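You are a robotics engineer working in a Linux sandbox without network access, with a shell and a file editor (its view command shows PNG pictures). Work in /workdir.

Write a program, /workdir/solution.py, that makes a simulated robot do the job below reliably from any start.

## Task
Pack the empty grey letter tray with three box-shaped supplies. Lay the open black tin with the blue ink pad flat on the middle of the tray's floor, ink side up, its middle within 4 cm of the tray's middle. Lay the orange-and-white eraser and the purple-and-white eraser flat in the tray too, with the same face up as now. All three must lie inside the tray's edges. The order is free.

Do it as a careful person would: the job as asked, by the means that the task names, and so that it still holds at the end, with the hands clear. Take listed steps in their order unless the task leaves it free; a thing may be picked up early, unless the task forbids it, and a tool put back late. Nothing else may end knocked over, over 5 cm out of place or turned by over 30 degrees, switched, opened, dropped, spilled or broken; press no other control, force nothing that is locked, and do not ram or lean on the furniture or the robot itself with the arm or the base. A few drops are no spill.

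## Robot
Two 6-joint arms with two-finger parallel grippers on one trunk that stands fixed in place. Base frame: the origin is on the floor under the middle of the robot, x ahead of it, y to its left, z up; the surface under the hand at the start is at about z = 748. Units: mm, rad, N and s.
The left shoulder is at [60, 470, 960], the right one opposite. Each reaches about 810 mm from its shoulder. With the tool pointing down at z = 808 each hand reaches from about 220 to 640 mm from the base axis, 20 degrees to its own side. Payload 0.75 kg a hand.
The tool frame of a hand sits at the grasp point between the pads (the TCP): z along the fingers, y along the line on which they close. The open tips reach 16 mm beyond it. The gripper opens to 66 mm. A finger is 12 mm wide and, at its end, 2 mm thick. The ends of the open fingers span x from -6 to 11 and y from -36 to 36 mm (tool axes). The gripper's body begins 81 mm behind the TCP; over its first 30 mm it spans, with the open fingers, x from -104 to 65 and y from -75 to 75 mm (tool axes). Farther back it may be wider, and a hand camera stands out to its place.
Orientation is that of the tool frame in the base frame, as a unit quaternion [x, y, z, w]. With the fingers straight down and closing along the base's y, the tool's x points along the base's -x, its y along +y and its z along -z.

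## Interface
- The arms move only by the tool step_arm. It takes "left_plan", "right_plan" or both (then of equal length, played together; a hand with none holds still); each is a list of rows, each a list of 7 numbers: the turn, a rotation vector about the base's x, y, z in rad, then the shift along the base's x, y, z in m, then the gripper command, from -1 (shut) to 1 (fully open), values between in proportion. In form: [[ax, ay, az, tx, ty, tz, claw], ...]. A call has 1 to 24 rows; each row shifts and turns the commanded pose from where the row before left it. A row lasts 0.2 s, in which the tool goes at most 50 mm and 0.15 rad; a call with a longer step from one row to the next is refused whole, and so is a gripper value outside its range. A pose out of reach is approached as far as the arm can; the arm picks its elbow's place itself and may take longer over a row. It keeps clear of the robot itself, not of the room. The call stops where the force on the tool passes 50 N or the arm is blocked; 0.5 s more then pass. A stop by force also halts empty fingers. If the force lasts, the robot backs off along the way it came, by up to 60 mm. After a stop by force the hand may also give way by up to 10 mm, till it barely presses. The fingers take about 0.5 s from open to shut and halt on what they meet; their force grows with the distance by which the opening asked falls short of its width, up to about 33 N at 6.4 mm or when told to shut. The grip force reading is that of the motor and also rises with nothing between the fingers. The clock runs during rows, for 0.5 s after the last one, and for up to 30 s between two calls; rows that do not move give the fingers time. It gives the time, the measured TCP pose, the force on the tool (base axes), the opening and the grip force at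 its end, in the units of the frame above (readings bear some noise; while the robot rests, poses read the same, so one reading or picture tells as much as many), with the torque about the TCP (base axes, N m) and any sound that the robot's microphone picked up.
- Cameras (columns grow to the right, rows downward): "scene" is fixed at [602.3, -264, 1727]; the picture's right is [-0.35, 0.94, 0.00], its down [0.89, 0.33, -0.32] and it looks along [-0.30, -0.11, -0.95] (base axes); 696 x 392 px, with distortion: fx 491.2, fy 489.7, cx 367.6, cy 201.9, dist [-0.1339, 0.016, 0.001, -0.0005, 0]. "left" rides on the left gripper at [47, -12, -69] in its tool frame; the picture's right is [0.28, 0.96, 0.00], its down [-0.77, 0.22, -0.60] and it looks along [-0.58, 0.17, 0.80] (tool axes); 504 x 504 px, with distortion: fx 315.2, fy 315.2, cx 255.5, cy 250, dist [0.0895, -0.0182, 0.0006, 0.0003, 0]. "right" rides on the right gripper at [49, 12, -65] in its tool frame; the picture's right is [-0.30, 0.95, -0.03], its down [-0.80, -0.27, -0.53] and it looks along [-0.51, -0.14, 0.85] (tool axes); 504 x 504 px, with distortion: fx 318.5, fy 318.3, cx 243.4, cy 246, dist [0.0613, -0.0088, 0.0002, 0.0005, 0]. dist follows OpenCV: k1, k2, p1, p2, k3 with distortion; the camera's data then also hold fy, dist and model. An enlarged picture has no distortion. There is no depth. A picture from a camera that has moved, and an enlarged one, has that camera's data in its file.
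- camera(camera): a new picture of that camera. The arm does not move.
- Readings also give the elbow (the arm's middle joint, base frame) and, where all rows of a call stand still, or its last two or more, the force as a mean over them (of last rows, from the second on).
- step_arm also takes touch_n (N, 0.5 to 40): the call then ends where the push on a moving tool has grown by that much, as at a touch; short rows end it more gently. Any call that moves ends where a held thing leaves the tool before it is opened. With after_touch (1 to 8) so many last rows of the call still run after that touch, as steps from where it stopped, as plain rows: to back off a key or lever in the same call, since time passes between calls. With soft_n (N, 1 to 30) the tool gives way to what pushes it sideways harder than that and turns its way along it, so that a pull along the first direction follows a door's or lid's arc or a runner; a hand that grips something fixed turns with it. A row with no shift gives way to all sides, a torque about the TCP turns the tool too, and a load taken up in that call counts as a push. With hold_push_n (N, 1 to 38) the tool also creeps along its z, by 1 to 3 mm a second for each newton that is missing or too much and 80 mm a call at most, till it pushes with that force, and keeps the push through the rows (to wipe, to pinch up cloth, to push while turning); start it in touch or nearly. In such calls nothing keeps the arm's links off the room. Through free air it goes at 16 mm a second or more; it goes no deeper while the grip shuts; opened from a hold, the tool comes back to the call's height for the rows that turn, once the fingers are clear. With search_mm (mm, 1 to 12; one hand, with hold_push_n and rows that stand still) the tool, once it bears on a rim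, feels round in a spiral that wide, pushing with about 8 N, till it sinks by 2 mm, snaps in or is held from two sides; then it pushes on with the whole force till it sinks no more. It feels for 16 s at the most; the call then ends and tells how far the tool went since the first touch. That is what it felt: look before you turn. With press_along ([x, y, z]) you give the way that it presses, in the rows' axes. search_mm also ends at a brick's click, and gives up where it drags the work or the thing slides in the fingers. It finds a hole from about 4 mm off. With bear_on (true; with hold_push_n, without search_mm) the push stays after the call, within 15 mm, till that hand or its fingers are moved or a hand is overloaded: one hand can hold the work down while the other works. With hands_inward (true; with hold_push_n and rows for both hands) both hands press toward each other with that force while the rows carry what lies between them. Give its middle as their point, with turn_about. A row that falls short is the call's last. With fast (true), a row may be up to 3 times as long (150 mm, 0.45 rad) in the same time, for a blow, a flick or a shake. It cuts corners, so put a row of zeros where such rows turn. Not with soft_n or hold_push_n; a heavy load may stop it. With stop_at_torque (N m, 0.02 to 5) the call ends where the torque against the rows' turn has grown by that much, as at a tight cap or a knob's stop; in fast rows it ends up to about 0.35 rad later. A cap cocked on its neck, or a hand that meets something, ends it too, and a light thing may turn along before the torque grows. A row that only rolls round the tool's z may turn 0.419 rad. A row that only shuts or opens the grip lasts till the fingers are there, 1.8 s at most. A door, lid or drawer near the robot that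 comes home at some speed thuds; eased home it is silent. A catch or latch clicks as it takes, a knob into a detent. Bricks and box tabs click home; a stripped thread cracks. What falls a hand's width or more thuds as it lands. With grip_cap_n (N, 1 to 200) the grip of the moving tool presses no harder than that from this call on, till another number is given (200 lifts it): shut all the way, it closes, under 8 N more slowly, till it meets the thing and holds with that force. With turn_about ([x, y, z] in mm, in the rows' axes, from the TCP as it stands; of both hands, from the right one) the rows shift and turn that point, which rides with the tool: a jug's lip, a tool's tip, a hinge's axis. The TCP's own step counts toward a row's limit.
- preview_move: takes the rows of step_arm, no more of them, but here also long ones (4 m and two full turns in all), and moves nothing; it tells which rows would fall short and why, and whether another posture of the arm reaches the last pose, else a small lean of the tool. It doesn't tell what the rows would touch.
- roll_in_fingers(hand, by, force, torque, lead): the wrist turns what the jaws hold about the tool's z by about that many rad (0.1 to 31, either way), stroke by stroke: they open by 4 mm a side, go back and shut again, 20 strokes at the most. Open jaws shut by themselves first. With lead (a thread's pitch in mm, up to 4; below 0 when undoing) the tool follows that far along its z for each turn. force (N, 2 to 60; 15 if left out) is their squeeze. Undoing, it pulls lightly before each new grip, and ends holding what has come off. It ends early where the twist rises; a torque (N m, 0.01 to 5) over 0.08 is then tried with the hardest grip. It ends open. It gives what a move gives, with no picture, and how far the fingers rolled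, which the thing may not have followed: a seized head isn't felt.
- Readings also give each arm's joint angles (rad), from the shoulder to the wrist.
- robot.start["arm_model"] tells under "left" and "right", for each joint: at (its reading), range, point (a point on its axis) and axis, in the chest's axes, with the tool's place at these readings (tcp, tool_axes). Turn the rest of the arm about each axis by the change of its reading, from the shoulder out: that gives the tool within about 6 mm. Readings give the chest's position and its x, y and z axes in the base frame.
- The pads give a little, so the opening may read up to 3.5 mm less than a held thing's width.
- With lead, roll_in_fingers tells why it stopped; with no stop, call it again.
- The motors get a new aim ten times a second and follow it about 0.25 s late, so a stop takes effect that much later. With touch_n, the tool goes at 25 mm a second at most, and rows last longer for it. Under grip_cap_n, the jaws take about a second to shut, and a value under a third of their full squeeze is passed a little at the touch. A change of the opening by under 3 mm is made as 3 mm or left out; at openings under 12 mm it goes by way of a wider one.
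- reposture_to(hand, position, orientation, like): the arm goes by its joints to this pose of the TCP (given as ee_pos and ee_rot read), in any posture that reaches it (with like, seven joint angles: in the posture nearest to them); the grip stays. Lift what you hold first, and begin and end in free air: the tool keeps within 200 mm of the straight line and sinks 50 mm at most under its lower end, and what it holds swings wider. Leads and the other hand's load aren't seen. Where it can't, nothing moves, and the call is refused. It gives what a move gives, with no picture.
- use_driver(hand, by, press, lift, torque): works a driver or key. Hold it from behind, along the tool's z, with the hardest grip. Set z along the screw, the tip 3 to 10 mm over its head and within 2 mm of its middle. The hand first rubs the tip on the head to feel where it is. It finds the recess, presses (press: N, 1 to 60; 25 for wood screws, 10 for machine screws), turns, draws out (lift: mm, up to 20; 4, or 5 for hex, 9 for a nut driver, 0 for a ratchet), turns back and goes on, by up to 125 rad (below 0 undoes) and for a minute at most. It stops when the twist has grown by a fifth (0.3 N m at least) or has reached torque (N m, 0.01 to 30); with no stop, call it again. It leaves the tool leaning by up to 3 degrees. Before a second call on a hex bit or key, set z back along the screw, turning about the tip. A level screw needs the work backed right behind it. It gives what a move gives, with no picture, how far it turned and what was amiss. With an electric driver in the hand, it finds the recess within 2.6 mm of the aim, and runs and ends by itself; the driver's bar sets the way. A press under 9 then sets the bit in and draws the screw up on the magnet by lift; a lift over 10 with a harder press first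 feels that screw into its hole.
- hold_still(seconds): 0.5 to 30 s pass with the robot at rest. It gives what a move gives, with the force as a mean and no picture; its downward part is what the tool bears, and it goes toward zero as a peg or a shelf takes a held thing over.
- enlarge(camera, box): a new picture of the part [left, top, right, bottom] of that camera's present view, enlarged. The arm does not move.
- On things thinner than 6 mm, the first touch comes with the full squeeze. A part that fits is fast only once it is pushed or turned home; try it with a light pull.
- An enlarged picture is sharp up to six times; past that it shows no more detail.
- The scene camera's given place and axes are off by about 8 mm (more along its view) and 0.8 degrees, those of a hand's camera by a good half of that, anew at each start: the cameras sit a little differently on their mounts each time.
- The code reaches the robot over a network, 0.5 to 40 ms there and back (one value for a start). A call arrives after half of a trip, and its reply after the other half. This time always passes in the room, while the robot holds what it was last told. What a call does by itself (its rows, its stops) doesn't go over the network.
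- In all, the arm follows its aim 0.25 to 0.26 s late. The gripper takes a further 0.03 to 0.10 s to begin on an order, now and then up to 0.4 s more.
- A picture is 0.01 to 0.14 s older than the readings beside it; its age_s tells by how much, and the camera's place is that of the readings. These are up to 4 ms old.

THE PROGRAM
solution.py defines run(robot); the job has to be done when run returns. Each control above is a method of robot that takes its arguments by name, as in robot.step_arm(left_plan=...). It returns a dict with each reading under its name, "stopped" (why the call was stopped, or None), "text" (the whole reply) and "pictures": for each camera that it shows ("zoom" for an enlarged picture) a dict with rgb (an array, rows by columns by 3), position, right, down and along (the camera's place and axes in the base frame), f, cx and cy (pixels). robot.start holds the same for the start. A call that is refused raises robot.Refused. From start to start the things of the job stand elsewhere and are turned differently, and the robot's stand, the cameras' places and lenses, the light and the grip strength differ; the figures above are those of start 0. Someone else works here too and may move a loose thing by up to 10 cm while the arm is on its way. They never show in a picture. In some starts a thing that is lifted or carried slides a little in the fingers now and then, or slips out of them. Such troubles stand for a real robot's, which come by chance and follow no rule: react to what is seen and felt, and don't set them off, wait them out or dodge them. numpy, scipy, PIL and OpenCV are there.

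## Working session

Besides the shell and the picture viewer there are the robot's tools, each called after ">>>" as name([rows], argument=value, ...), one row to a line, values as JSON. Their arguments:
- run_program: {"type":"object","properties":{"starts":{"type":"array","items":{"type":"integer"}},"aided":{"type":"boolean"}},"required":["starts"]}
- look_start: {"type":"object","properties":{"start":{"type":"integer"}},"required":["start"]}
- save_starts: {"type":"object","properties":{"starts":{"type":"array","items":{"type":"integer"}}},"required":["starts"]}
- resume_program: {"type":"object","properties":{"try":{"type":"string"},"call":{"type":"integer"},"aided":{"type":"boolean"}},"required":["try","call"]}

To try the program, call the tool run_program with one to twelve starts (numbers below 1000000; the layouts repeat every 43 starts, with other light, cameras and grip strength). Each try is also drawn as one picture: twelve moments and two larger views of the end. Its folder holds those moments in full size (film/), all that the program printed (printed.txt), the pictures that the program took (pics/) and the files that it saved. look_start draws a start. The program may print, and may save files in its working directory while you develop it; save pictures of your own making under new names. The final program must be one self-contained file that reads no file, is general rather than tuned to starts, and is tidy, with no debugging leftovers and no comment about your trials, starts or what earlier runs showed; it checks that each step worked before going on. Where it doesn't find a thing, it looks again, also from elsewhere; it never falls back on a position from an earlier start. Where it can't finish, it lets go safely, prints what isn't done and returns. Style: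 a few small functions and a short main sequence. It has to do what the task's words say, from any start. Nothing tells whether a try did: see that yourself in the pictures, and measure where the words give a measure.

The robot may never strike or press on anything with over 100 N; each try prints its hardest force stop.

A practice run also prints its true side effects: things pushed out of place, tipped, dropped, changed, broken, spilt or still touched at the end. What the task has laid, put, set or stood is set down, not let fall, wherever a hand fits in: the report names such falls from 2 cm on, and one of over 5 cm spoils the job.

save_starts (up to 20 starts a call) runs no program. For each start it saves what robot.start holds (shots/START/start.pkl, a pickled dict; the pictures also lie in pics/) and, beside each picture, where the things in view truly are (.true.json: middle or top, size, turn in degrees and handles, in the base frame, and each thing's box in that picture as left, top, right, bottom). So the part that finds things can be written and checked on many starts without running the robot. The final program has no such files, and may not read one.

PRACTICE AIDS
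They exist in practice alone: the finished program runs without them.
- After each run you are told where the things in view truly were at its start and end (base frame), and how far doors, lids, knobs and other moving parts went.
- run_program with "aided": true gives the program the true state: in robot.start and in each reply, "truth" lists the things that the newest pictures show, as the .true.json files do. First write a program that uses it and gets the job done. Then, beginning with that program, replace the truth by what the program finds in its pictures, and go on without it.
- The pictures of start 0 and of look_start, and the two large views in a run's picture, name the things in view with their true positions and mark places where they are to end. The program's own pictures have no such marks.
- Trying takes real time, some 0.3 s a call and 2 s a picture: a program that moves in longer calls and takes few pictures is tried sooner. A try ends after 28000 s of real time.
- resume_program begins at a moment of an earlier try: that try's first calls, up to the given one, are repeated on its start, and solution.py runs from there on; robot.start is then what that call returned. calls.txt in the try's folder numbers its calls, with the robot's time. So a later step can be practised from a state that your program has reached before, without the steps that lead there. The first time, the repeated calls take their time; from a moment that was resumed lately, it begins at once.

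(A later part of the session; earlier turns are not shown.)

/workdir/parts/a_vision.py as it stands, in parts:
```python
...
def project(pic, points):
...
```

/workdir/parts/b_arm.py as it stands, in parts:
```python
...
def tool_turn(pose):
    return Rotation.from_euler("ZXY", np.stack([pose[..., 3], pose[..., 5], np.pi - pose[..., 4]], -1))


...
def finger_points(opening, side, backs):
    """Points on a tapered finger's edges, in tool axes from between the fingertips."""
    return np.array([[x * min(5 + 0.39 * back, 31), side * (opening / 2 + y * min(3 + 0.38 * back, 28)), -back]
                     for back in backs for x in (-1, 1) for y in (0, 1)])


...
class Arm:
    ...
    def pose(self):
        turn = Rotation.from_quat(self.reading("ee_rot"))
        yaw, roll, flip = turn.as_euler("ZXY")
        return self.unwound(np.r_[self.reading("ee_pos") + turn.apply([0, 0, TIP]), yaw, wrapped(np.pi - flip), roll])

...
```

>>> run_program(starts=[9], aided=true)

```text
start 9: the program ran to its end; ended at 643 s after 587 calls; force stops 0; side effects: none; picture: runs/010_start9/film.png
truly, at the start (base frame, mm): ink pad middle [438.0, -248.0, 754.0], turned -54.0 degrees; out tray top [521.0, 50.0, 750.0], turned -102.0 degrees; eraser middle [389.0, 270.0, 752.0], turned 95.0 degrees; eraser middle [612.0, -151.0, 752.0], turned 66.0 degrees; out tray middle [521.0, 50.0, 779.0], turned -102.0 degrees
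truly, at the end (base frame, mm): ink pad middle [579.0, -226.0, 760.0], turned -102.0 degrees; out tray top [516.0, 37.0, 751.0], turned -102.0 degrees; eraser middle [389.0, 270.0, 752.0], turned 95.0 degrees; eraser middle [613.0, -146.0, 752.0], turned 67.0 degrees; computer mouse middle [586.0, -796.0, 765.0], turned -129.0 degrees
 624.6 -120.   791.8    1.2] err [11.6 26. ] -1deg dz 46 tilt 0
packing the purple eraser
  PLAN purple eraser right at [-4.   0.   2.8] ypr [ 0. 34.  0.] open 52.0 target [  0. -60.] 180 (0.8s)
  [476] see hand purple eraser None 
  [479] see hand purple eraser None 
looking again: nothing was felt under the hand
  [498] see tray [532.5  62.5 791.8   1.4] 0.80 err [16.5 25.5]
  [499] see scene ink pad [ 592.4 -200.1  791.8   -1.8] err [13.4 25.9] -0deg dz 46 tilt 6
  [500] see scene orange eraser [406.7 284.7 791.8   1.6] err [17.7 14.7] -1deg dz 46 tilt 0
  [501] see scene purple eraser [ 624.5 -120.   791.8    1.2] err [11.5 26. ] -1deg dz 46 tilt 0
packing the purple eraser
  PLAN purple eraser right at [-4.   0.   2.8] ypr [ 0. 34.  0.] open 52.0 target [  0. -60.] 180 (0.9s)
  [504] see hand purple eraser None 
  [507] see hand purple eraser None 
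looking again: nothing was felt under the hand
  [526] see tray [532.5  62.5 791.8   1.4] 0.81 err [16.5 25.5]
  [527] see scene ink pad [ 592.6 -200.1  791.8   -1.8] err [13.6 25.9] -0deg dz 46 tilt 6
  [528] see scene orange eraser [406.8 284.7 791.8   1.6] err [17.8 14.7] -1deg dz 46 tilt 0
  [529] see scene purple eraser [ 624.6 -120.   791.8    1.2] err [11.6 26. ] -1deg dz 46 tilt 0
packing the purple eraser
  PLAN purple eraser right at [-4.   0.   2.8] ypr [ 0. 34.  0.] open 52.0 target [  0. -60.] 180 (0.8s)
  [532] see hand purple eraser None 
  [535] see hand purple eraser None 
looking again: nothing was felt under the hand
  [555] see tray [532.5  62.5 791.8   1.4] 0.81 err [16.5 25.5]
  [556] see scene ink pad [ 592.5 -200.2  791.8   -1.8] err [13.5 25.8] -0deg dz 46 tilt 6
  [557] see scene orange eraser [406.8 284.8 791.8   1.6] err [17.8 14.8] -1deg dz 46 tilt 0
  [558] see scene purple eraser [ 624.5 -119.9  791.8    1.2] err [11.5 26.1] -1deg dz 46 tilt 0
packing the purple eraser
  PLAN purple eraser right at [-4.   0.   2.8] ypr [ 0. 34.  0.] open 52.0 target [  0. -60.] 180 (0.8s)
  [561] see hand purple eraser None 
  [564] see hand purple eraser None 
looking again: nothing was felt under the hand
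  [584] see tray [532.5  62.5 791.8   1.4] 0.80 err [16.5 25.5]
  [585] see scene ink pad [ 592.5 -200.1  791.8   -1.8] err [13.5 25.9] -0deg dz 46 tilt 6
  [586] see scene orange eraser [406.8 284.7 791.8   1.6] err [17.8 14.7] -1deg dz 46 tilt 0
  [587] see scene purple eraser [ 624.6 -120.   791.8    1.2] err [11.6 26. ] -1deg dz 46 tilt 0
not done: ink pad, orange eraser, purple eraser
```

```bash
cd /workdir; d=$(ls -d runs/* | tail -1); grep -v "see scene" $d/printed.txt | head -34; sed -n '4,26p' $d/moves.txt | cut -c1-190
```

```text
  [5] see tray [520.   27.5 749.    1.4] 0.87 err [ -1.  -22.5]
packing the ink pad
  PLAN ink pad right at [ 0.  -3.  16.3] ypr [ 0. 34.  0.] open 34.0 target [0. 0.] 150 (0.8s)
  [11] see hand ink pad [ 433.3 -232.8  749.    -0.9] err [-4.7 15.2] 3deg dz 3 tilt 0
  [14] see hand ink pad [ 432.8 -232.4  749.    -0.9] err [-5.2 15.6] 2deg dz 3 tilt 0
  [26] touch -1.2 at [ 435.4 -251.4  764.1] off [-0.2 -1.6] lag 9.8 F [-10.5  -9.2  13. ]
  [27] see hand ink pad [ 434.6 -227.6  747.8   -0.9] err [-4.4 20.4] 1deg dz 1 tilt 0
  [29] held? w 1.9 tip [ 437.3 -250.2  764.4] [438.0, -249.0, 755.0] y-55.0 t0
looking again: stopped in row 5 (right hand): the held thing left the tool; the commanded pose is now the measured one
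  [36] see tray [520.   27.5 747.8   1.4] 0.86 err [ -1.  -22.5]
packing the ink pad
  PLAN ink pad right at [ 0.  -3.  16.3] ypr [180.  34.   0.] open 34.0 target [0. 0.] 330 (0.9s)
  [43] see hand ink pad [ 449.  -238.1  747.8   -1. ] err [ 6.  -2.1] 3deg dz 1 tilt 0
  [46] see hand ink pad [ 448.  -239.4  747.8   -1. ] err [ 5.  -3.4] 3deg dz 1 tilt 0
  [55] touch -1.1 at [ 440.2 -237.4  763. ] off [-0.2  0.1] lag 10.4 F [-14.1  -5.9  12.9]
  [56] see hand ink pad [ 449.1 -240.6  746.7   -1. ] err [ 4.1 -5.6] 2deg dz -0 tilt 0
  [58] held? w 18.5 tip [ 442.4 -235.9  763.6] [449.0, -232.0, 754.0] y-59.0 t0
  [61] touch 17.8 at [ 440.9 -237.   764.5] off [-1.5 -1.1] lag 5.9 F [-15.   -4.2   7.9]
looking again: it is not in the fingers
  [68] see tray [522.5  30.  746.7   1.4] 0.87 err [  1.5 -20. ]
packing the ink pad
  PLAN ink pad right at [ 0.  -3.  16.3] ypr [180.  34.   0.] open 34.0 target [0. 0.] 330 (0.8s)
  [75] see hand ink pad [ 443.4 -241.3  746.7   -1. ] err [ 5.4 -1.3] 2deg dz -0 tilt 0
  [78] see hand ink pad [ 442.1 -243.   746.7   -1. ] err [ 4.1 -3. ] 3deg dz -0 tilt 0
  [87] touch 0.2 at [ 435.  -240.9  763.2] off [-0.4  0.6] lag 11.7 F [-13.5  -5.2  13. ]
  [88] see hand ink pad [ 442.9 -244.7  746.9   -1. ] err [ 4.9 -5.7] 2deg dz -0 tilt 0
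  [90] held? w 17.0 tip [ 436.4 -239.8  763.5] [443.0, -236.0, 754.0] y-60.0 t0
  [93] touch 17.4 at [ 434.  -239.9  764.3] off [-2.4 -0. ] lag 5.8 F [-7.5 -2.1 10.8]
looking again: it is not in the fingers
  [100] see tray [522.5  30.  746.9   1.4] 0.87 err [  1.5 -20. ]
packing the ink pad
  PLAN ink pad right at [ 0.  -3.  16.3] ypr [180.  34.   0.] open 34.0 target [0. 0.] 330 (0.8s)
  [107] see hand ink pad [ 434.8 -244.2  746.9   -1. ] err [ 5.8 -1.2] 2deg dz -0 tilt 0
  [110] see hand ink pad [ 433.3 -246.3  746.9   -1. ] err [ 4.3 -3.3] 3deg dz -0 tilt 0
[4] t10.2 right n13 d[  50.1 -360.     0. ] -> [ 281.4 -619.5  959.5] [-34.3  -0.7   0.7] F[ 3.9 -1.9 -2.4] w65.9/66.0 g0.0  []
[9] t15.0 right n13 d[-48.4 358.5   0. ] -> [ 233.2 -266.3  959.7] [-53.9   1.   -0.7] F[ 3.9  3.4 -1.1] w65.9/66.0 g0.1  []
[10] t17.0 right n7 d[179.5  43.9 -94.7] -> [ 415.7 -228.1  868.5] [-53.6  34.4  -0.2] F[-11.  -13.    0.6] w65.9/66.0 g0.1  []
[12] t17.8 right n1 d[ 16.4 -22.6 -10. ] -> [ 433.1 -247.6  861.5] [-54.   34.4   0.4] F[2.3 4.  5.2] w65.9/66.0 g0.1  []
[13] t19.1 right n4 d[  0.    0.  -55.5] -> [ 435.4 -249.   807.3] [-53.5  34.7   0.4] F[2.1 3.6 5.7] w34.0/34.0 g0.1  []
[15] t19.9 right n1 d[ 0.2 -0.8 -3. ] -> [ 435.3 -250.1  804.7] [-53.5  34.7   0.4] F[1.1 3.8 5.4] w34.0/34.0 g0.1  []
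[16] t20.9 right n2 d[  0.    0.  -19.2] -> [ 435.1 -250.1  785.1] [-53.5  34.7   0.4] F[2.7 3.  5.9] w34.0/34.0 g0.1  []
[17] t21.6 right n1 d[ 0.2  0.1 -2.5] -> [ 435.3 -250.1  782.4] [-53.5  34.7   0.4] F[1.2 3.  4.6] w34.0/34.0 g0.1  []
[18] t22.3 right n1 d[ 0.1  0.1 -2.5] -> [ 435.5 -250.5  780.2] [-53.5  34.8   0.3] F[1.2 2.4 5.7] w34.0/34.0 g0.0  []
[19] t23.1 right n1 d[ 0.   0.3 -2.5] -> [ 435.5 -250.3  778. ] [-53.5  34.7   0.4] F[2.  2.  5.2] w34.0/34.0 g0.1  []
[20] t23.8 right n1 d[ 0.   0.2 -2.5] -> [ 435.7 -250.3  776. ] [-53.5  34.7   0.4] F[2.3 3.2 4.8] w34.0/34.0 g0.1  []
[21] t24.6 right n1 d[-0.   0.2 -2.5] -> [ 435.5 -250.4  773. ] [-53.5  34.7   0.4] F[2.2 2.9 6.2] w34.0/34.0 g0.0  []
[22] t25.3 right n1 d[ 0.   0.2 -2.5] -> [ 435.1 -250.9  769.8] [-53.5  34.8   0.2] F[0.3 1.9 5.5] w34.0/34.0 g0.0  []
[23] t26.1 right n1 d[ 0.2  0.5 -2.5] -> [ 435.2 -251.1  766.8] [-53.5  34.7   0.2] F[0.3 1.2 5.4] w34.0/34.0 g0.1  []
[24] t26.8 right n1 d[ 0.2  0.5 -2.5] -> [ 434.4 -251.6  764.2] [-53.6  34.8  -0. ] F[-3.3 -3.2  6. ] w34.0/34.0 g0.0  []
[25] t27.5 right n1 d[ 0.5  0.7 -2.5] -> [ 434.7 -251.6  763.9] [-53.5  34.9  -0. ] F[-10.   -9.2  10.8] w34.0/34.0 g0.5  []
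[26] t28.3 right n1 d[ 0.   0.  -2.5] -> [ 435.4 -251.4  764.1] [-53.3  35.    0. ] F[-10.5  -9.2  13. ] w34.4/34.0 g0.5  []
[28] t31.5 right n1 d[0. 0. 0.] -> [ 437.3 -250.2  764.4] [-53.1  35.1   0.6] F[-6.5 -5.2 11.6] w1.9/0 g33.4  []
[30] t33.6 right n5 d[ 0.   0.  85.4] -> [ 430.9 -254.1  825.5] [-53.8  35.1  -1.9] F[ 1.5  1.5 -0.7] w0.0/0 g23.8 stopped in row 5 (right hand): the held thing left the tool; the commanded 
[31] t34.5 right n1 d[0. 0. 0.] -> [ 430.9 -254.1  825.5] [-53.8  35.1  -1.9] F[ 1.1  0.8 -0.1] w20.0/20.0 g0.1  []
[32] t35.5 right n2 d[ 0.   0.  30.3] -> [ 428.  -258.   843.2] [-53.9  35.6  -3.6] F[-0.8 -0.6 -9.4] w20.0/20.0 g0.0  []
[33] t36.2 right n1 d[ 0.   0.  12.6] -> [ 428.5 -257.5  855. ] [-53.9  35.6  -3.6] F[-0.5 -1.1 -9.7] w20.0/20.0 g0.1  []
[34] t38.2 right n7 d[-180.3  -27.4   93.5] -> [ 251.5 -271.3  960.7] [-54.5   0.5  -0.3] F[ 9.3 10.9  1.1] w65.9/66.0 g0.0  []
```

```bash
cd /workdir; cat > tf.py <<'E'
import pickle
exec(''.join(open(f'parts/{n}.py').read() for n in('a_vision','b_arm')))
class R: pass
ims=[]
for s in (0,1,2,7,9,13):
    r=R();r.start=pickle.load(open(f'shots/{s}/start.pkl','rb'))
    for h in('left','right'):
        a=Arm(r,h);p=r.start['pictures'][h];im=(255*(p['rgb']/255)**.6).astype(np.uint8);q=a.pose()
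        for side in(-1,1):
            uv=project(p,q[:3]+tool_turn(q).apply(finger_points(66,side,(0,30,60))))
            cv2.polylines(im,[cv2.convexHull(uv.astype(np.int32))],True,(255,0,0))
        ims.append(im[100:400])
cv2.imwrite('/tmp/b.png',cv2.resize(np.vstack([np.hstack(ims[i:i+4]) for i in(0,4,8)])[...,::-1],None,fx=.75,fy=.75,interpolation=cv2.INTER_AREA))
E
python3 tf.py
```

```text
(no output)
```

View /tmp/b.png

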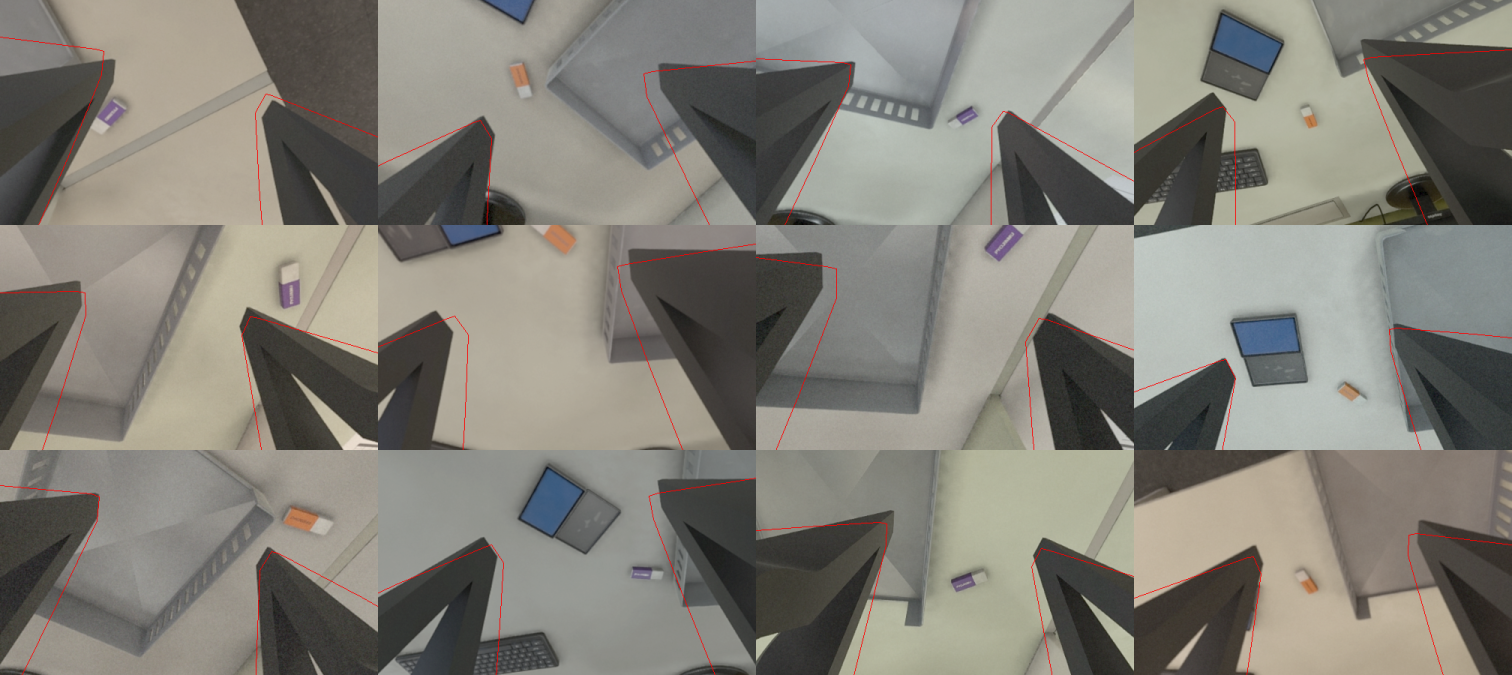

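```bash
cd /workdir && ls && wc -l parts/*.py && cat build.sh && cat parts/a_vision.py
```

```text
build.sh
col.py
dims.py
exp_head.py
handshape.py
lst.py
mont.py
parts
pics
plat.py
reach.py
rect.py
runs
shots
solution.py
start0
tf.py
tp.py
tv.py
  194 parts/a_vision.py
  148 parts/b_arm.py
  196 parts/c_plan.py
  151 parts/d_job.py
   63 parts/z_dev.py
  752 total
#!/bin/bash
cd /workdir
cat parts/a_vision.py parts/b_arm.py parts/c_plan.py parts/d_job.py > solution.py
[ "$1" = dev ] && cat parts/z_dev.py >> solution.py
[ "$1" = truth ] && sed 's/USE_TRUTH = False/USE_TRUTH = True/' parts/z_dev.py >> solution.py
true
"""Pack the letter tray: the ink-pad tin on its middle, the two erasers beside it.

Lengths are in mm and angles in rad, in the base frame. A "place" is (x, y, z, yaw) of the middle
of a thing's underside; a "pose" is (x, y, z, yaw, pitch, roll) of the point between the fingertips.
"""
from dataclasses import dataclass
from itertools import product

import cv2
import numpy as np
from scipy.optimize import least_squares
from scipy.spatial.transform import Rotation

DESK_GUESS = 749.0
WORK_AREA = np.array([[130, -850], [860, 560]])
TRAY_HALF, FLOOR_HALF = np.array([127.5, 172.5]), np.array([120.0, 165.0])
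TRAY_HEIGHT, FLOOR_HEIGHT = 65.0, 4.0
UP = np.array([0, 0, 1.0, 0, 0, 0])


@dataclass(frozen=True)
class Thing:
    name: str
    half: tuple         # half length and half width
    height: float
    colour: tuple       # lowest hue, highest hue and least saturation of its coloured patch
    patch: tuple        # middle (x, y), half sizes (x, y), bottom and top of that patch
    rest: tuple         # middle (x, y) and half sizes (x, y) of the remainder; +1 if light, -1 if dark


TIN = Thing("ink pad", (55, 72), 16.5, (205, 238, 0.42), (0, -37, 50, 30.5, 13.5, 13.5), (0, 37, 55, 35, -1))
ORANGE = Thing("orange eraser", (31, 11), 12, (6, 38, 0.40), (-11.5, 0, 19.5, 11, 0, 12), (19.5, 0, 11.5, 11, 1))
PURPLE = Thing("purple eraser", (31, 11), 12, (243, 295, 0.22), ORANGE.patch, ORANGE.rest)
THINGS = (TIN, ORANGE, PURPLE)


# ---------------------------------------------------------------- plane geometry

def turned(xy, angle):
    xy = np.asarray(xy, float)
    c, s = np.cos(angle), np.sin(angle)
    return np.stack([c * xy[..., 0] - s * xy[..., 1], s * xy[..., 0] + c * xy[..., 1]], -1)


def to_base(place, xy):
    return place[..., :2] + turned(xy, place[..., 3])


def corners(half):
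    return np.array([[1, 1], [-1, 1], [-1, -1], [1, -1]]) * half


def outside(place, half, points):
    """Signed distance of points from a rectangle: negative inside."""
    over = np.abs(turned(points[..., :2] - place[..., :2], -place[..., 3])) - half
    return np.linalg.norm(np.maximum(over, 0), axis=-1) + np.minimum(over.max(-1), 0)


def apart(a, b):
    return np.linalg.norm(a[..., :2] - b[..., :2], axis=-1)


def wrapped(angle):
    return (angle + np.pi) % (2 * np.pi) - np.pi


def at_height(xy, z):
    return np.concatenate([xy, np.full(xy.shape[:-1] + (1,), z)], -1)


# ---------------------------------------------------------------- vision

def project(pic, points):
    offset = points - pic["position"]
    depth = np.maximum(offset @ pic["along"], 1.0)
    x, y = offset @ pic["right"] / depth, offset @ pic["down"] / depth
    k1, k2 = pic.get("dist", (0, 0))[:2]
    r2 = np.minimum(x * x + y * y, 1.5)
    gain = 1 + k1 * r2 + k2 * r2 * r2
    return np.stack([pic["cx"] + pic["f"] * x * gain, pic["cy"] + pic.get("fy", pic["f"]) * y * gain], -1)


def onto_plane(pic, pixels, z):
    matrix = np.array([[pic["f"], 0, pic["cx"]], [0, pic.get("fy", pic["f"]), pic["cy"]], [0, 0, 1]])
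    flat = cv2.undistortPoints(pixels[:, None].astype(float), matrix, np.array(pic.get("dist", np.zeros(5))))
    rays = flat[:, 0] @ np.array([pic["right"], pic["down"]]) + pic["along"]
    lengths = (z - pic["position"][2]) / np.minimum(rays[:, 2:], -0.05)
    return pic["position"][:2] + rays[:, :2] * lengths


def log_colours(pic, xy, z):
    """Logarithm of the picture's colours at a grid of points on a level plane."""
    pixels = project(pic, at_height(xy, z)).astype(np.float32)
    image = cv2.GaussianBlur(np.log(pic["rgb"].astype(np.float32) + 20), (0, 0), 0.7)
    return cv2.remap(image, pixels, None, cv2.INTER_LINEAR, borderMode=cv2.BORDER_REPLICATE)


def colour_blobs(pic, thing):
    smooth = cv2.GaussianBlur(pic["rgb"].astype(np.float32) / 255, (0, 0), 1.0)
    light = smooth.min(-1)
    cast = np.median(smooth[light >= np.percentile(light, 75)], axis=0) / [1, 0.99, 0.96]
    hue, saturation, value = cv2.split(cv2.cvtColor((smooth * cast.mean() / cast).astype(np.float32), cv2.COLOR_RGB2HSV))
    low, high, least = thing.colour
    mask = (hue > low) & (hue < high) & (saturation > least) & (saturation * value > 0.035)
    mask = cv2.morphologyEx(mask.astype(np.uint8), cv2.MORPH_CLOSE, np.ones((5, 5)))
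    mask = cv2.morphologyEx(mask, cv2.MORPH_OPEN, np.ones((3, 3)))
    return [c[:, 0] for c in cv2.findContours(mask, cv2.RETR_EXTERNAL, cv2.CHAIN_APPROX_NONE)[0] if len(c) > 14]


def fit_patch(thing, outline, clear, eye, guesses):
    """Fit the silhouette of the coloured patch to an outline, of which only the clear points are
    its own edge. Returns the patch's (x, y, scale, yaw) and the mean misfit."""
    shrink = eye[2] / (eye[2] + thing.patch[5] - thing.patch[4])
    bearing = np.arctan2(*(outline.mean(0) - eye[:2])[::-1])

    def misfit(fit, guess):
        top = to_base(fit, corners(thing.patch[2:4]) * fit[2])
        hull = np.vstack([top, eye[:2] + (top - eye[:2]) * shrink])
        normals = turned([1, 0], np.r_[fit[3] + np.arange(4) * np.pi / 2, bearing + np.pi / 2, bearing - np.pi / 2])
        gaps = (outline @ normals.T - (hull @ normals.T).max(0)).max(1)
        return np.r_[np.where(clear, gaps, np.maximum(gaps, 0)), (fit - guess) * [0.03, 0.03, 60, 0.3]]

    best = min((least_squares(misfit, g, args=(g,), loss="soft_l1", x_scale=[1, 1, 0.03, 0.03], max_nfev=30)
                for g in guesses), key=lambda result: result.cost)
    return best.x, np.abs(best.fun[:-4]).mean()


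def rest_contrast(pic, thing, place):
    """How well the lid or the white end stands out where this place puts it."""
    ring = turned([1, 0], np.arange(32) * np.pi / 16)
    ring = ring[ring @ np.sign(thing.rest[:2]) > -0.5]
    ring /= np.abs(ring).max(1, keepdims=True)
    rings = np.array([thing.rest[:2] + ring * np.add(thing.rest[2:4], grow) for grow in (-4, 6)])
    inner, outer = log_colours(pic, to_base(place, rings), place[2] + 10).mean(-1)
    return thing.rest[4] * np.clip(inner - outer, -0.3, 0.3).mean()


def find_thing(pic, thing, z, hidden=None, expected=None):
    """The place of a thing that lies at height z, or None. hidden masks the fingers."""
    free = np.ones(pic["rgb"].shape[:2], np.uint8) if hidden is None else 1 - hidden
    free = cv2.erode(free, np.ones((5, 5)), borderValue=0)
    top, found = z + thing.patch[5], []
    for blob in colour_blobs(pic, thing):
        blob = blob[::max(1, len(blob) // 70)]
        outline, clear = onto_plane(pic, blob, top), free[blob[:, 1], blob[:, 0]] > 0
        middle = outline.mean(0)
        share = cv2.contourArea(cv2.convexHull(outline.astype(np.float32))) / (4 * np.prod(thing.patch[2:4]))
        if not 0.25 < share < 2.8 or np.any(middle < WORK_AREA[0]) or np.any(middle > WORK_AREA[1]):
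            continue
        guesses = [np.array([*middle, 1, yaw]) for yaw in np.arange(4) * np.pi / 4]
        if expected is not None and clear.mean() < 0.7:
            guesses = [np.array([*to_base(expected, thing.patch[:2]), 1, expected[3]])]
        fit, misfit = fit_patch(thing, outline, clear, pic["position"] - [0, 0, top], guesses)
        if misfit < 3 and 0.6 < fit[2] < 1.35:
            found.append((misfit + 10 * abs(fit[2] - 1), fit))
    if not found:
        return None
    fit = min(found, key=lambda entry: entry[0])[1]
    ways = [np.array([*(fit[:2] - turned(thing.patch[:2], yaw)), z, wrapped(yaw)]) for yaw in (fit[3], fit[3] + np.pi)]
    if expected is not None:
        return max(ways, key=lambda place: np.cos(place[3] - expected[3]))
    return max(ways, key=lambda place: rest_contrast(pic, thing, place))


def find_tray(pic, desk):
    """The tray's place and how well it fits (0 to 1), from the straight edges of its rim and foot."""
    cell, margin = 2.5, 88
    grid = np.stack(np.mgrid[-20:940:cell, -760:620:cell], -1)
    rows, columns = np.array(grid.shape[:2]) - 2 * margin
    slopes = [np.stack(np.gradient(cv2.GaussianBlur(log_colours(pic, grid, desk + h), (0, 0), 0.8), axis=(0, 1)), -1)
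              for h in (TRAY_HEIGHT, FLOOR_HEIGHT)]
    tensors = [np.einsum("rcki,rckj->rcij", s, s).reshape(*grid.shape[:2], 4) for s in slopes]
    tensors = [t / (t[..., :1] + t[..., 3:] + 0.03 ** 2) for t in tensors]

    def sides(tensor, half, yaw):
        normal = turned([0, 1], yaw)
        across = tensor @ (2 * np.outer(normal, normal) - np.eye(2)).ravel().astype(np.float32)
        edges = np.maximum(across, 0), np.maximum(-across, 0)
        ends = turned(corners(half), yaw) / cell + margin
        return [sum(edges[k % 2][r:r + rows, c:c + columns]
                    for r, c in np.rint(np.linspace(ends[k], ends[(k + 1) % 4], 18)[1:-1]).astype(int)) / 16
                for k in range(4)]

    best = (None, 0.0)
    for yaw in np.radians(np.arange(0, 180, 1.5)):
        rim, foot = sides(tensors[0], TRAY_HALF - 1, yaw), sides(tensors[1], FLOOR_HALF + 3, yaw)
        for front in (0, 2):
            each = [foot[k] if k == front else 0.6 * np.maximum(rim[k], foot[k]) + 0.2 * (rim[k] + foot[k])
                    for k in range(4)]
            score = (sum(each) + np.minimum.reduce(each)) / 5
            r, c = np.unravel_index(score.argmax(), score.shape)
            if score[r, c] > best[1]:
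                best = (np.array([*grid[r + margin, c + margin], desk, yaw]), score[r, c])
    return best
```

```bash
cd /workdir && cat parts/b_arm.py parts/c_plan.py
```

```text
# ---------------------------------------------------------------- the arms

UPPER_ARM, FOREARM, HAND_LENGTH, TIP = 306.0, 300.0, 216.0, 16.0
FULLY_OPEN = 66.0
STAND = (np.zeros(4), np.array([178.0, 660.0]), 835.0)      # place, half sizes and top of the robot's own plate


class Retry(Exception):
    """A step did not work; look again and start afresh."""


def tool_turn(pose):
    return Rotation.from_euler("ZXY", np.stack([pose[..., 3], pose[..., 5], np.pi - pose[..., 4]], -1))


def tool_axis(pose):
    return tool_turn(pose).apply([0, 0, 1])


def finger_points(opening, side, backs):
    """Points on a tapered finger's edges, in tool axes from between the fingertips."""
    return np.array([[x * min(5 + 0.39 * back, 31), side * (opening / 2 + y * min(3 + 0.38 * back, 28)), -back]
                     for back in backs for x in (-1, 1) for y in (0, 1)])


def hand_points(poses, opening):
    """Points on the hand's outside, for each pose: fingers, then rail and cameras."""
    fingers = [finger_points(opening, side, (0, 16, 32, 48, 62, 76))[1::2] for side in (-1, 1)]
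    body = [[x, side * y, -back] for side in (-1, 1)
            for x, y, back in ((35, 77, 97), (-35, 77, 97), (62, 24, 76), (-104, 28, 97), (-125, 28, 135))]
    local = np.vstack(fingers + [body])
    return poses[:, None, :3] + local @ tool_turn(poses).as_matrix().transpose(0, 2, 1)


class Arm:
    def __init__(self, robot, side):
        self.robot, self.side, self.reply = robot, side, robot.start
        self.shoulder = np.add(robot.start["arm_model"][side]["point"][1], robot.start["chest position"])
        self.opening = FULLY_OPEN
        self.aim = self.pose()

    def reading(self, name):
        return np.array(self.reply[f"{self.side}_{name}"], float)

    def bearing(self, points):
        return np.arctan2(points[..., 1] - self.shoulder[1], points[..., 0] - self.shoulder[0])

    def unwound(self, poses):
        """The same poses, with the yaw counted the way that the wrist can turn."""
        bearing = self.to_polar(poses)[..., 0]
        return np.concatenate([poses[..., :3], (bearing + wrapped(poses[..., 3] - bearing))[..., None], poses[..., 4:]], -1)

    def pose(self):
        turn = Rotation.from_quat(self.reading("ee_rot"))
        yaw, roll, flip = turn.as_euler("ZXY")
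        return self.unwound(np.r_[self.reading("ee_pos") + turn.apply([0, 0, TIP]), yaw, wrapped(np.pi - flip), roll])

    def to_polar(self, poses):
        """Poses with the wrist's bearing and distance from the shoulder in place of x and y."""
        wrist = poses[..., :3] - HAND_LENGTH * tool_axis(poses)
        return np.concatenate([np.stack([self.bearing(wrist), apart(wrist, self.shoulder)], -1), poses[..., 2:]], -1)

    def from_polar(self, polar):
        wrist = self.shoulder[:2] + turned([1, 0], polar[..., 0]) * polar[..., 1:2]
        return np.concatenate([wrist + HAND_LENGTH * tool_axis(polar)[..., :2], polar[..., 2:]], -1)

    def strain(self, poses):
        """How awkward each pose is for the joints; infinite where it can't be held safely."""
        wrist = poses[:, :3] - HAND_LENGTH * tool_axis(poses) - self.shoulder
        radius, reach = np.hypot(wrist[:, 0], wrist[:, 1]), np.linalg.norm(wrist, axis=1)
        dip = np.arccos(np.clip((reach ** 2 + FOREARM ** 2 - UPPER_ARM ** 2) / (2 * reach * FOREARM), -1, 1))
        forearm = Rotation.from_euler("ZY", np.c_[np.arctan2(wrist[:, 1], wrist[:, 0]), dip - np.arctan2(wrist[:, 2], radius)])
        m = (forearm.inv() * tool_turn(poses)).as_matrix()
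        twist, bend, spin = np.arctan2(m[:, 1, 2], -m[:, 2, 2]), np.arccos(m[:, 0, 2]), np.arctan2(m[:, 0, 1], -m[:, 0, 0])
        safe = (reach < 586) & (radius > 165) & (bend > 0.28) & (bend < 2.0) & (abs(twist) < 1.2) & (abs(spin) < 2.75)
        cost = ((np.maximum(reach - 545, 0) / 20) ** 2 + (np.maximum(0.55 - bend, 0) / 0.2) ** 2
                + 0.5 * twist ** 2 + 0.03 * spin ** 4)
        return np.where(safe, cost, np.inf)

    def send(self, rows):
        grip = 2 * self.opening / FULLY_OPEN - 1
        for first in range(0, len(rows), 24):
            plan = [[*map(float, row), float(grip)] for row in rows[first:first + 24]]
            self.reply = self.robot.step_arm(**{f"{self.side}_plan": plan})
            if self.reply["stopped"] or "out of reach" in self.reply["text"]:
                self.aim = self.pose()
                raise Retry(self.reply["stopped"] or "a pose was out of reach")

    def move(self, goal, pace=1.0):
        """Go to a pose, easing in and out; the wrist swings round the shoulder."""
        ends = self.to_polar(np.array([self.aim, goal]))
        for count in range(1, 200):
            share = np.linspace(0, 1, count + 1)[:, None]
            path = self.from_polar(ends[0] + share * share * (3 - 2 * share) * (ends[1] - ends[0]))
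            turns = (tool_turn(path[1:]) * tool_turn(path[:-1]).inv()).as_rotvec()
            shifts = np.diff(path[:, :3] - TIP * tool_axis(path), axis=0)
            if max(np.linalg.norm(shifts, axis=1).max() / 46, np.linalg.norm(turns, axis=1).max() / 0.145) <= pace:
                break
        self.send(np.c_[turns, shifts / 1000])
        self.aim = np.array(goal, float)

    def grip(self, opening):
        self.opening = opening
        self.send(np.zeros((1, 6)))

    def rise_to(self, z, pace=0.6):
        """Rise till the readings show that height: going up, the joints trail far behind."""
        for _ in range(3):
            short = z - self.pose()[2]
            if short < 5:
                break
            self.move(self.aim + UP * short, pace)

    def touch_down(self, goal, slack):
        """Lower over the goal till the hand bears lightly on something, within slack of its height."""
        self.move(np.r_[self.aim[:2], goal[2] + slack, self.aim[3:]], 0.4)
        lags, pushes = [], []
        while self.pose()[2] > goal[2] - slack - 8:
            lags.append(self.pose()[2] - self.aim[2])
            pushes.append(self.reading("ft_force")[2])
            stall, push = lags[-1] - min(lags[-4:]), pushes[-1] - min(pushes[-4:])
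            if stall > 4 or (stall > 1.5 and push > 9) or lags[-1] > 18:
                return self.pose()[2] - goal[2]
            drift = np.clip(0.4 * (goal[:2] - self.pose()[:2]), -1.5, 1.5) * (stall < 1.5)
            self.move(self.aim + np.r_[drift, -2.5, 0, 0, 0])
        raise Retry("nothing was felt under the hand")

    def swing(self, goal):
        """With the hand high and the arm drawn in, turn to a bearing and attitude (a polar pose)."""
        for polar in (self.to_polar(self.aim), goal):
            tucked = self.from_polar(np.r_[polar[0], 270, DESK_GUESS + 210, polar[3], 0, 0])
            if not np.allclose(tucked, self.aim, atol=0.02):
                self.move(tucked)

    def park(self):
        aside = 0.6 * np.sign(self.shoulder[1])
        self.swing(np.array([aside, 0, 0, aside, 0, 0]))

    def look(self):
        """A picture from the hand's camera, and a mask of where its fingers are."""
        pic = self.robot.camera(camera=self.side)["pictures"][self.side]
        pose, mask = self.pose(), np.zeros(pic["rgb"].shape[:2], np.uint8)
        for side in (-1, 1):
            points = pose[:3] + tool_turn(pose).apply(finger_points(self.reading("gripper_width"), side, (0, 30, 60)))
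            cv2.fillConvexPoly(mask, cv2.convexHull(project(pic, points).astype(np.int32)), 1)
        return pic, cv2.dilate(mask, np.ones((41, 41)))


# ---------------------------------------------------------------- what is known of the desk

HOVER = 108.0       # fingertip height over the desk at which a held thing clears the tray's rim
RELEASE = 38.0      # opening at which a thing is let go


class World:
    def __init__(self, robot):
        self.robot = robot
        self.arms = [Arm(robot, "left"), Arm(robot, "right")]
        self.desk, self.desk_doubt = DESK_GUESS, 14.0
        self.offset = np.zeros(2)           # what the scene camera's positions are off by
        self.tray = None
        self.places = dict.fromkeys(THINGS)
        self.sighting = None                # thing, its place by the scene camera, its place by a hand's
        self.set_down = set()
        self.failed = []                    # grasp poses that did not work

    def scene(self, around=None):
        """A scene picture, or an enlarged one round a place."""
        if around is None:
            pic = self.robot.camera(camera="scene")["pictures"]["scene"]
        else:
            pic = self.robot.start["pictures"]["scene"]
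            size = np.array(pic["rgb"].shape[1::-1])
            middle = np.clip(project(pic, around[:3] - [*self.offset, 0]), size / 8, size * 7 / 8)
            box = [int(v) for v in (*(middle - size / 8), *(middle + size / 8))]
            pic = self.robot.enlarge(camera="scene", box=box)["pictures"]["zoom"]
        return {**pic, "position": pic["position"] + [*self.offset, 0]}

    def shift(self, by):
        self.offset += by
        for place in (self.tray, *self.places.values()):
            if place is not None:
                place[:2] += by

    def level(self, desk):
        for place in (self.tray, *self.places.values()):
            if place is not None:
                place[2] += desk - self.desk
        self.desk, self.desk_doubt = desk, 6.0

    def survey(self):
        """Move the arms aside and find the tray and the things with the scene camera."""
        for arm in self.arms:
            arm.park()
        pic = self.scene()
        tray, fit = find_tray(pic, self.desk)
        if fit < 0.4:
            raise Retry("the tray was not found")
        self.tray = tray
        for thing in THINGS:
            place = find_thing(pic, thing, self.desk)
            if place is not None:
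                z = self.desk + FLOOR_HEIGHT * (outside(tray, TRAY_HALF, place) < 0)
                closer = find_thing(self.scene(place), thing, z)
                place = place if closer is None else closer
            self.places[thing] = place
        self.reconcile()

    def reconcile(self):
        """A thing that a hand saw elsewhere, though it has not moved, shows the scene camera's error."""
        if self.sighting:
            thing, by_scene, by_hand = self.sighting
            now, self.sighting = self.places[thing], None
            if now is not None and apart(now, by_scene) < 8:
                self.shift(to_base(by_hand, thing.patch[:2]) - to_base(now, thing.patch[:2]))

    def is_packed(self, thing):
        place = self.places[thing]
        if place is None or thing not in self.set_down:
            return False
        inside = outside(self.tray, FLOOR_HALF, to_base(place, corners(thing.half))).max() < 0
        return inside and (thing is not TIN or apart(place, self.tray) < 27)

    def crowding(self, points, thing, in_tray):
        """Cost of each set of points for coming near the tray's walls, the stand or another thing."""
        blocks = [(*STAND, 1), (self.tray, FLOOR_HALF if in_tray else TRAY_HALF, self.desk + TRAY_HEIGHT, -1 if in_tray else 1)]
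        blocks += [(place, other.half, place[2] + other.height, 1)
                   for other, place in self.places.items() if other is not thing and place is not None]
        cost = 0
        for place, half, top, sign in blocks:
            beside, above = sign * outside(place, half, points), points[..., 2] - top
            gap = np.hypot(np.maximum(beside, 0), np.maximum(above, 0)) + np.minimum(np.maximum(beside, above), 0)
            cost = cost + (np.maximum(24 - gap.min(1), 0) / 7) ** 2
        return cost

    def exposure(self, points):
        """Cost of each set of points for reaching out beyond the things, where furniture may stand."""
        known = [*to_base(self.tray, corners(TRAY_HALF)), *(arm.shoulder[:2] for arm in self.arms),
                 *(place[:2] for place in self.places.values() if place is not None)]
        ways = turned([1, 0], np.radians(np.arange(-75, 76, 15))).T
        beyond = ((points[..., :2] @ ways).max(1) - (known @ ways).max(0)).max(1)
        return (np.maximum(beyond - 75, 0) / 20) ** 2


# ---------------------------------------------------------------- planning

@dataclass
class Plan:
    arm: Arm
    grasp: np.ndarray       # the fingertips' pose in the thing's own frame
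    opening: float
    target: np.ndarray      # the thing's place in the tray's frame


def grasp_choices(thing):
    """Rows of a grasp (a pose in the thing's frame), the fingers' opening and a cost."""
    pitches = np.radians([-24, -16, -8, 0, 8, 16, 22, 28, 34, 40])
    rows = []
    if thing is TIN:        # wider than the gripper opens: pinch the wall between pad and lid
        for along, yaw, pitch in product((-30, -15, 0, 15, 30), (0, np.pi), pitches):
            rows.append([along, -3, 13.5, yaw, pitch, 0, 34, (along / 16) ** 2 + (pitch / 0.2) ** 2])
    else:
        for along, flip, skew, pitch, roll, opening in product(
                (-16, -4), (0, np.pi), (-0.44, -0.22, 0, 0.22, 0.44), pitches, np.arange(-3, 4) * 0.11, (38, 52)):
            cost = (along / 14) ** 2 + (skew / 0.15) ** 2 + (pitch / 0.3) ** 2 + (roll / 0.1) ** 2 + (52 - opening) / 8
            rows.append([along, 0, opening / 2 * abs(np.sin(roll)), flip + skew, pitch, roll, opening, cost])
    rows = np.array(rows)
    rows[:, 2] += 5 * abs(np.sin(rows[:, 4]))
    return rows


def placed(place, local):
    """Poses or places given in the frame of a place, in the base frame."""
    xy = to_base(place, local[..., :2])
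    rest = np.broadcast_to(local[..., 4:], xy.shape[:-1] + local[..., 4:].shape[-1:])
    return np.concatenate([xy, place[..., 2:4] + local[..., 2:4], rest], -1)


def as_held(grasp):
    """A lifted thing squares up with the pads, so that the grasp's roll is gone."""
    return np.r_[grasp[:2], grasp[2] - 12 * abs(np.sin(grasp[5])), grasp[3:5], 0]


def pose_cost(world, arm, thing, poses, opening, in_tray):
    high = poses + UP * (world.desk + HOVER + 20 - poses[:, 2:3])
    cost = np.maximum(arm.strain(poses), arm.strain(high))
    able = np.isfinite(cost)
    if able.any():
        points = hand_points(poses[able], opening)
        body_height = points[:, -10:, 2].min(1) - world.desk
        cost[able] += world.crowding(points, thing, in_tray) + world.exposure(points) + (np.maximum(30 - body_height, 0) / 5) ** 2
    return cost


def target_choices(world, thing):
    """Free places for a thing, in the tray's frame, and their costs."""
    spans = (np.arange(-60, 61, 10), np.arange(-100, 101, 10)) if thing is TIN else (np.arange(-90, 91, 15), np.arange(-135, 136, 15))
    targets = np.array(list(product(*spans, [FLOOR_HEIGHT], np.radians(np.arange(0, 360, 15)))))
    rim = np.array(list(product((-1, 0, 1), repeat=2))) * np.add(thing.half, 8)
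    outline = to_base(placed(world.tray, targets)[:, None], rim)
    cost = world.crowding(at_height(outline, world.desk - 100), thing, True)
    if thing is TIN:
        off_middle = np.hypot(targets[:, 0], targets[:, 1])
        cost += np.minimum((off_middle / 8) ** 2, 20 + off_middle / 10)
    spots = to_base(world.tray, corners(FLOOR_HALF - 58))
    for other, place in world.places.items():       # leave each waiting eraser the corner nearest to its arm
        if other not in (thing, TIN) and place is not None and not world.is_packed(other):
            shoulder = min((arm.shoulder for arm in world.arms), key=lambda point: apart(point, place))
            room = outside(placed(world.tray, targets), thing.half, spots[apart(spots, shoulder).argmin()])
            cost += np.minimum((np.maximum(55 - room, 0) / 14) ** 2, 8)
    keep = cost < cost.min() + (40 if thing is TIN else 10)
    return targets[keep], cost[keep]


def make_plan(world, thing):
    """The arm, grasp and target that together leave the most room to spare."""
    place, choices = world.places[thing], grasp_choices(thing)
    in_tray = outside(world.tray, TRAY_HALF, place) < 0
    picks = []
    for arm, opening in product(world.arms, np.unique(choices[:, 6])):
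        rows = choices[choices[:, 6] == opening]
        poses = placed(place, rows[:, :6])
        costs = rows[:, 7] + pose_cost(world, arm, thing, poses, opening, in_tray)
        for bad in world.failed:
            costs += 4 * np.exp(-(apart(poses, bad) / 20) ** 2 - (wrapped(poses[:, 3:] - bad[3:]) ** 2).sum(1) / 0.05)
        picks += [(cost, arm, row) for cost, row in zip(costs, rows)]
    targets, target_costs = target_choices(world, thing)
    best, least = None, 90.0
    for cost, arm, row in sorted(picks, key=lambda pick: pick[0])[:100]:
        hopeful = cost + target_costs < least
        targets, target_costs = targets[hopeful], target_costs[hopeful]
        if not len(targets):
            break
        poses = arm.unwound(placed(placed(world.tray, targets), as_held(row[:6])))
        start = arm.unwound(placed(place, row[:6]))
        totals = (cost + target_costs + pose_cost(world, arm, thing, poses, RELEASE, True)
                  + 0.4 * abs(poses[:, 3] - start[3]) + apart(poses, start) / 150)
        if totals.min() < least:
            best, least = Plan(arm, row[:6], row[6], targets[totals.argmin()]), totals.min()
    if best is None:
        raise Retry("no safe grasp is within reach")
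    return best
```

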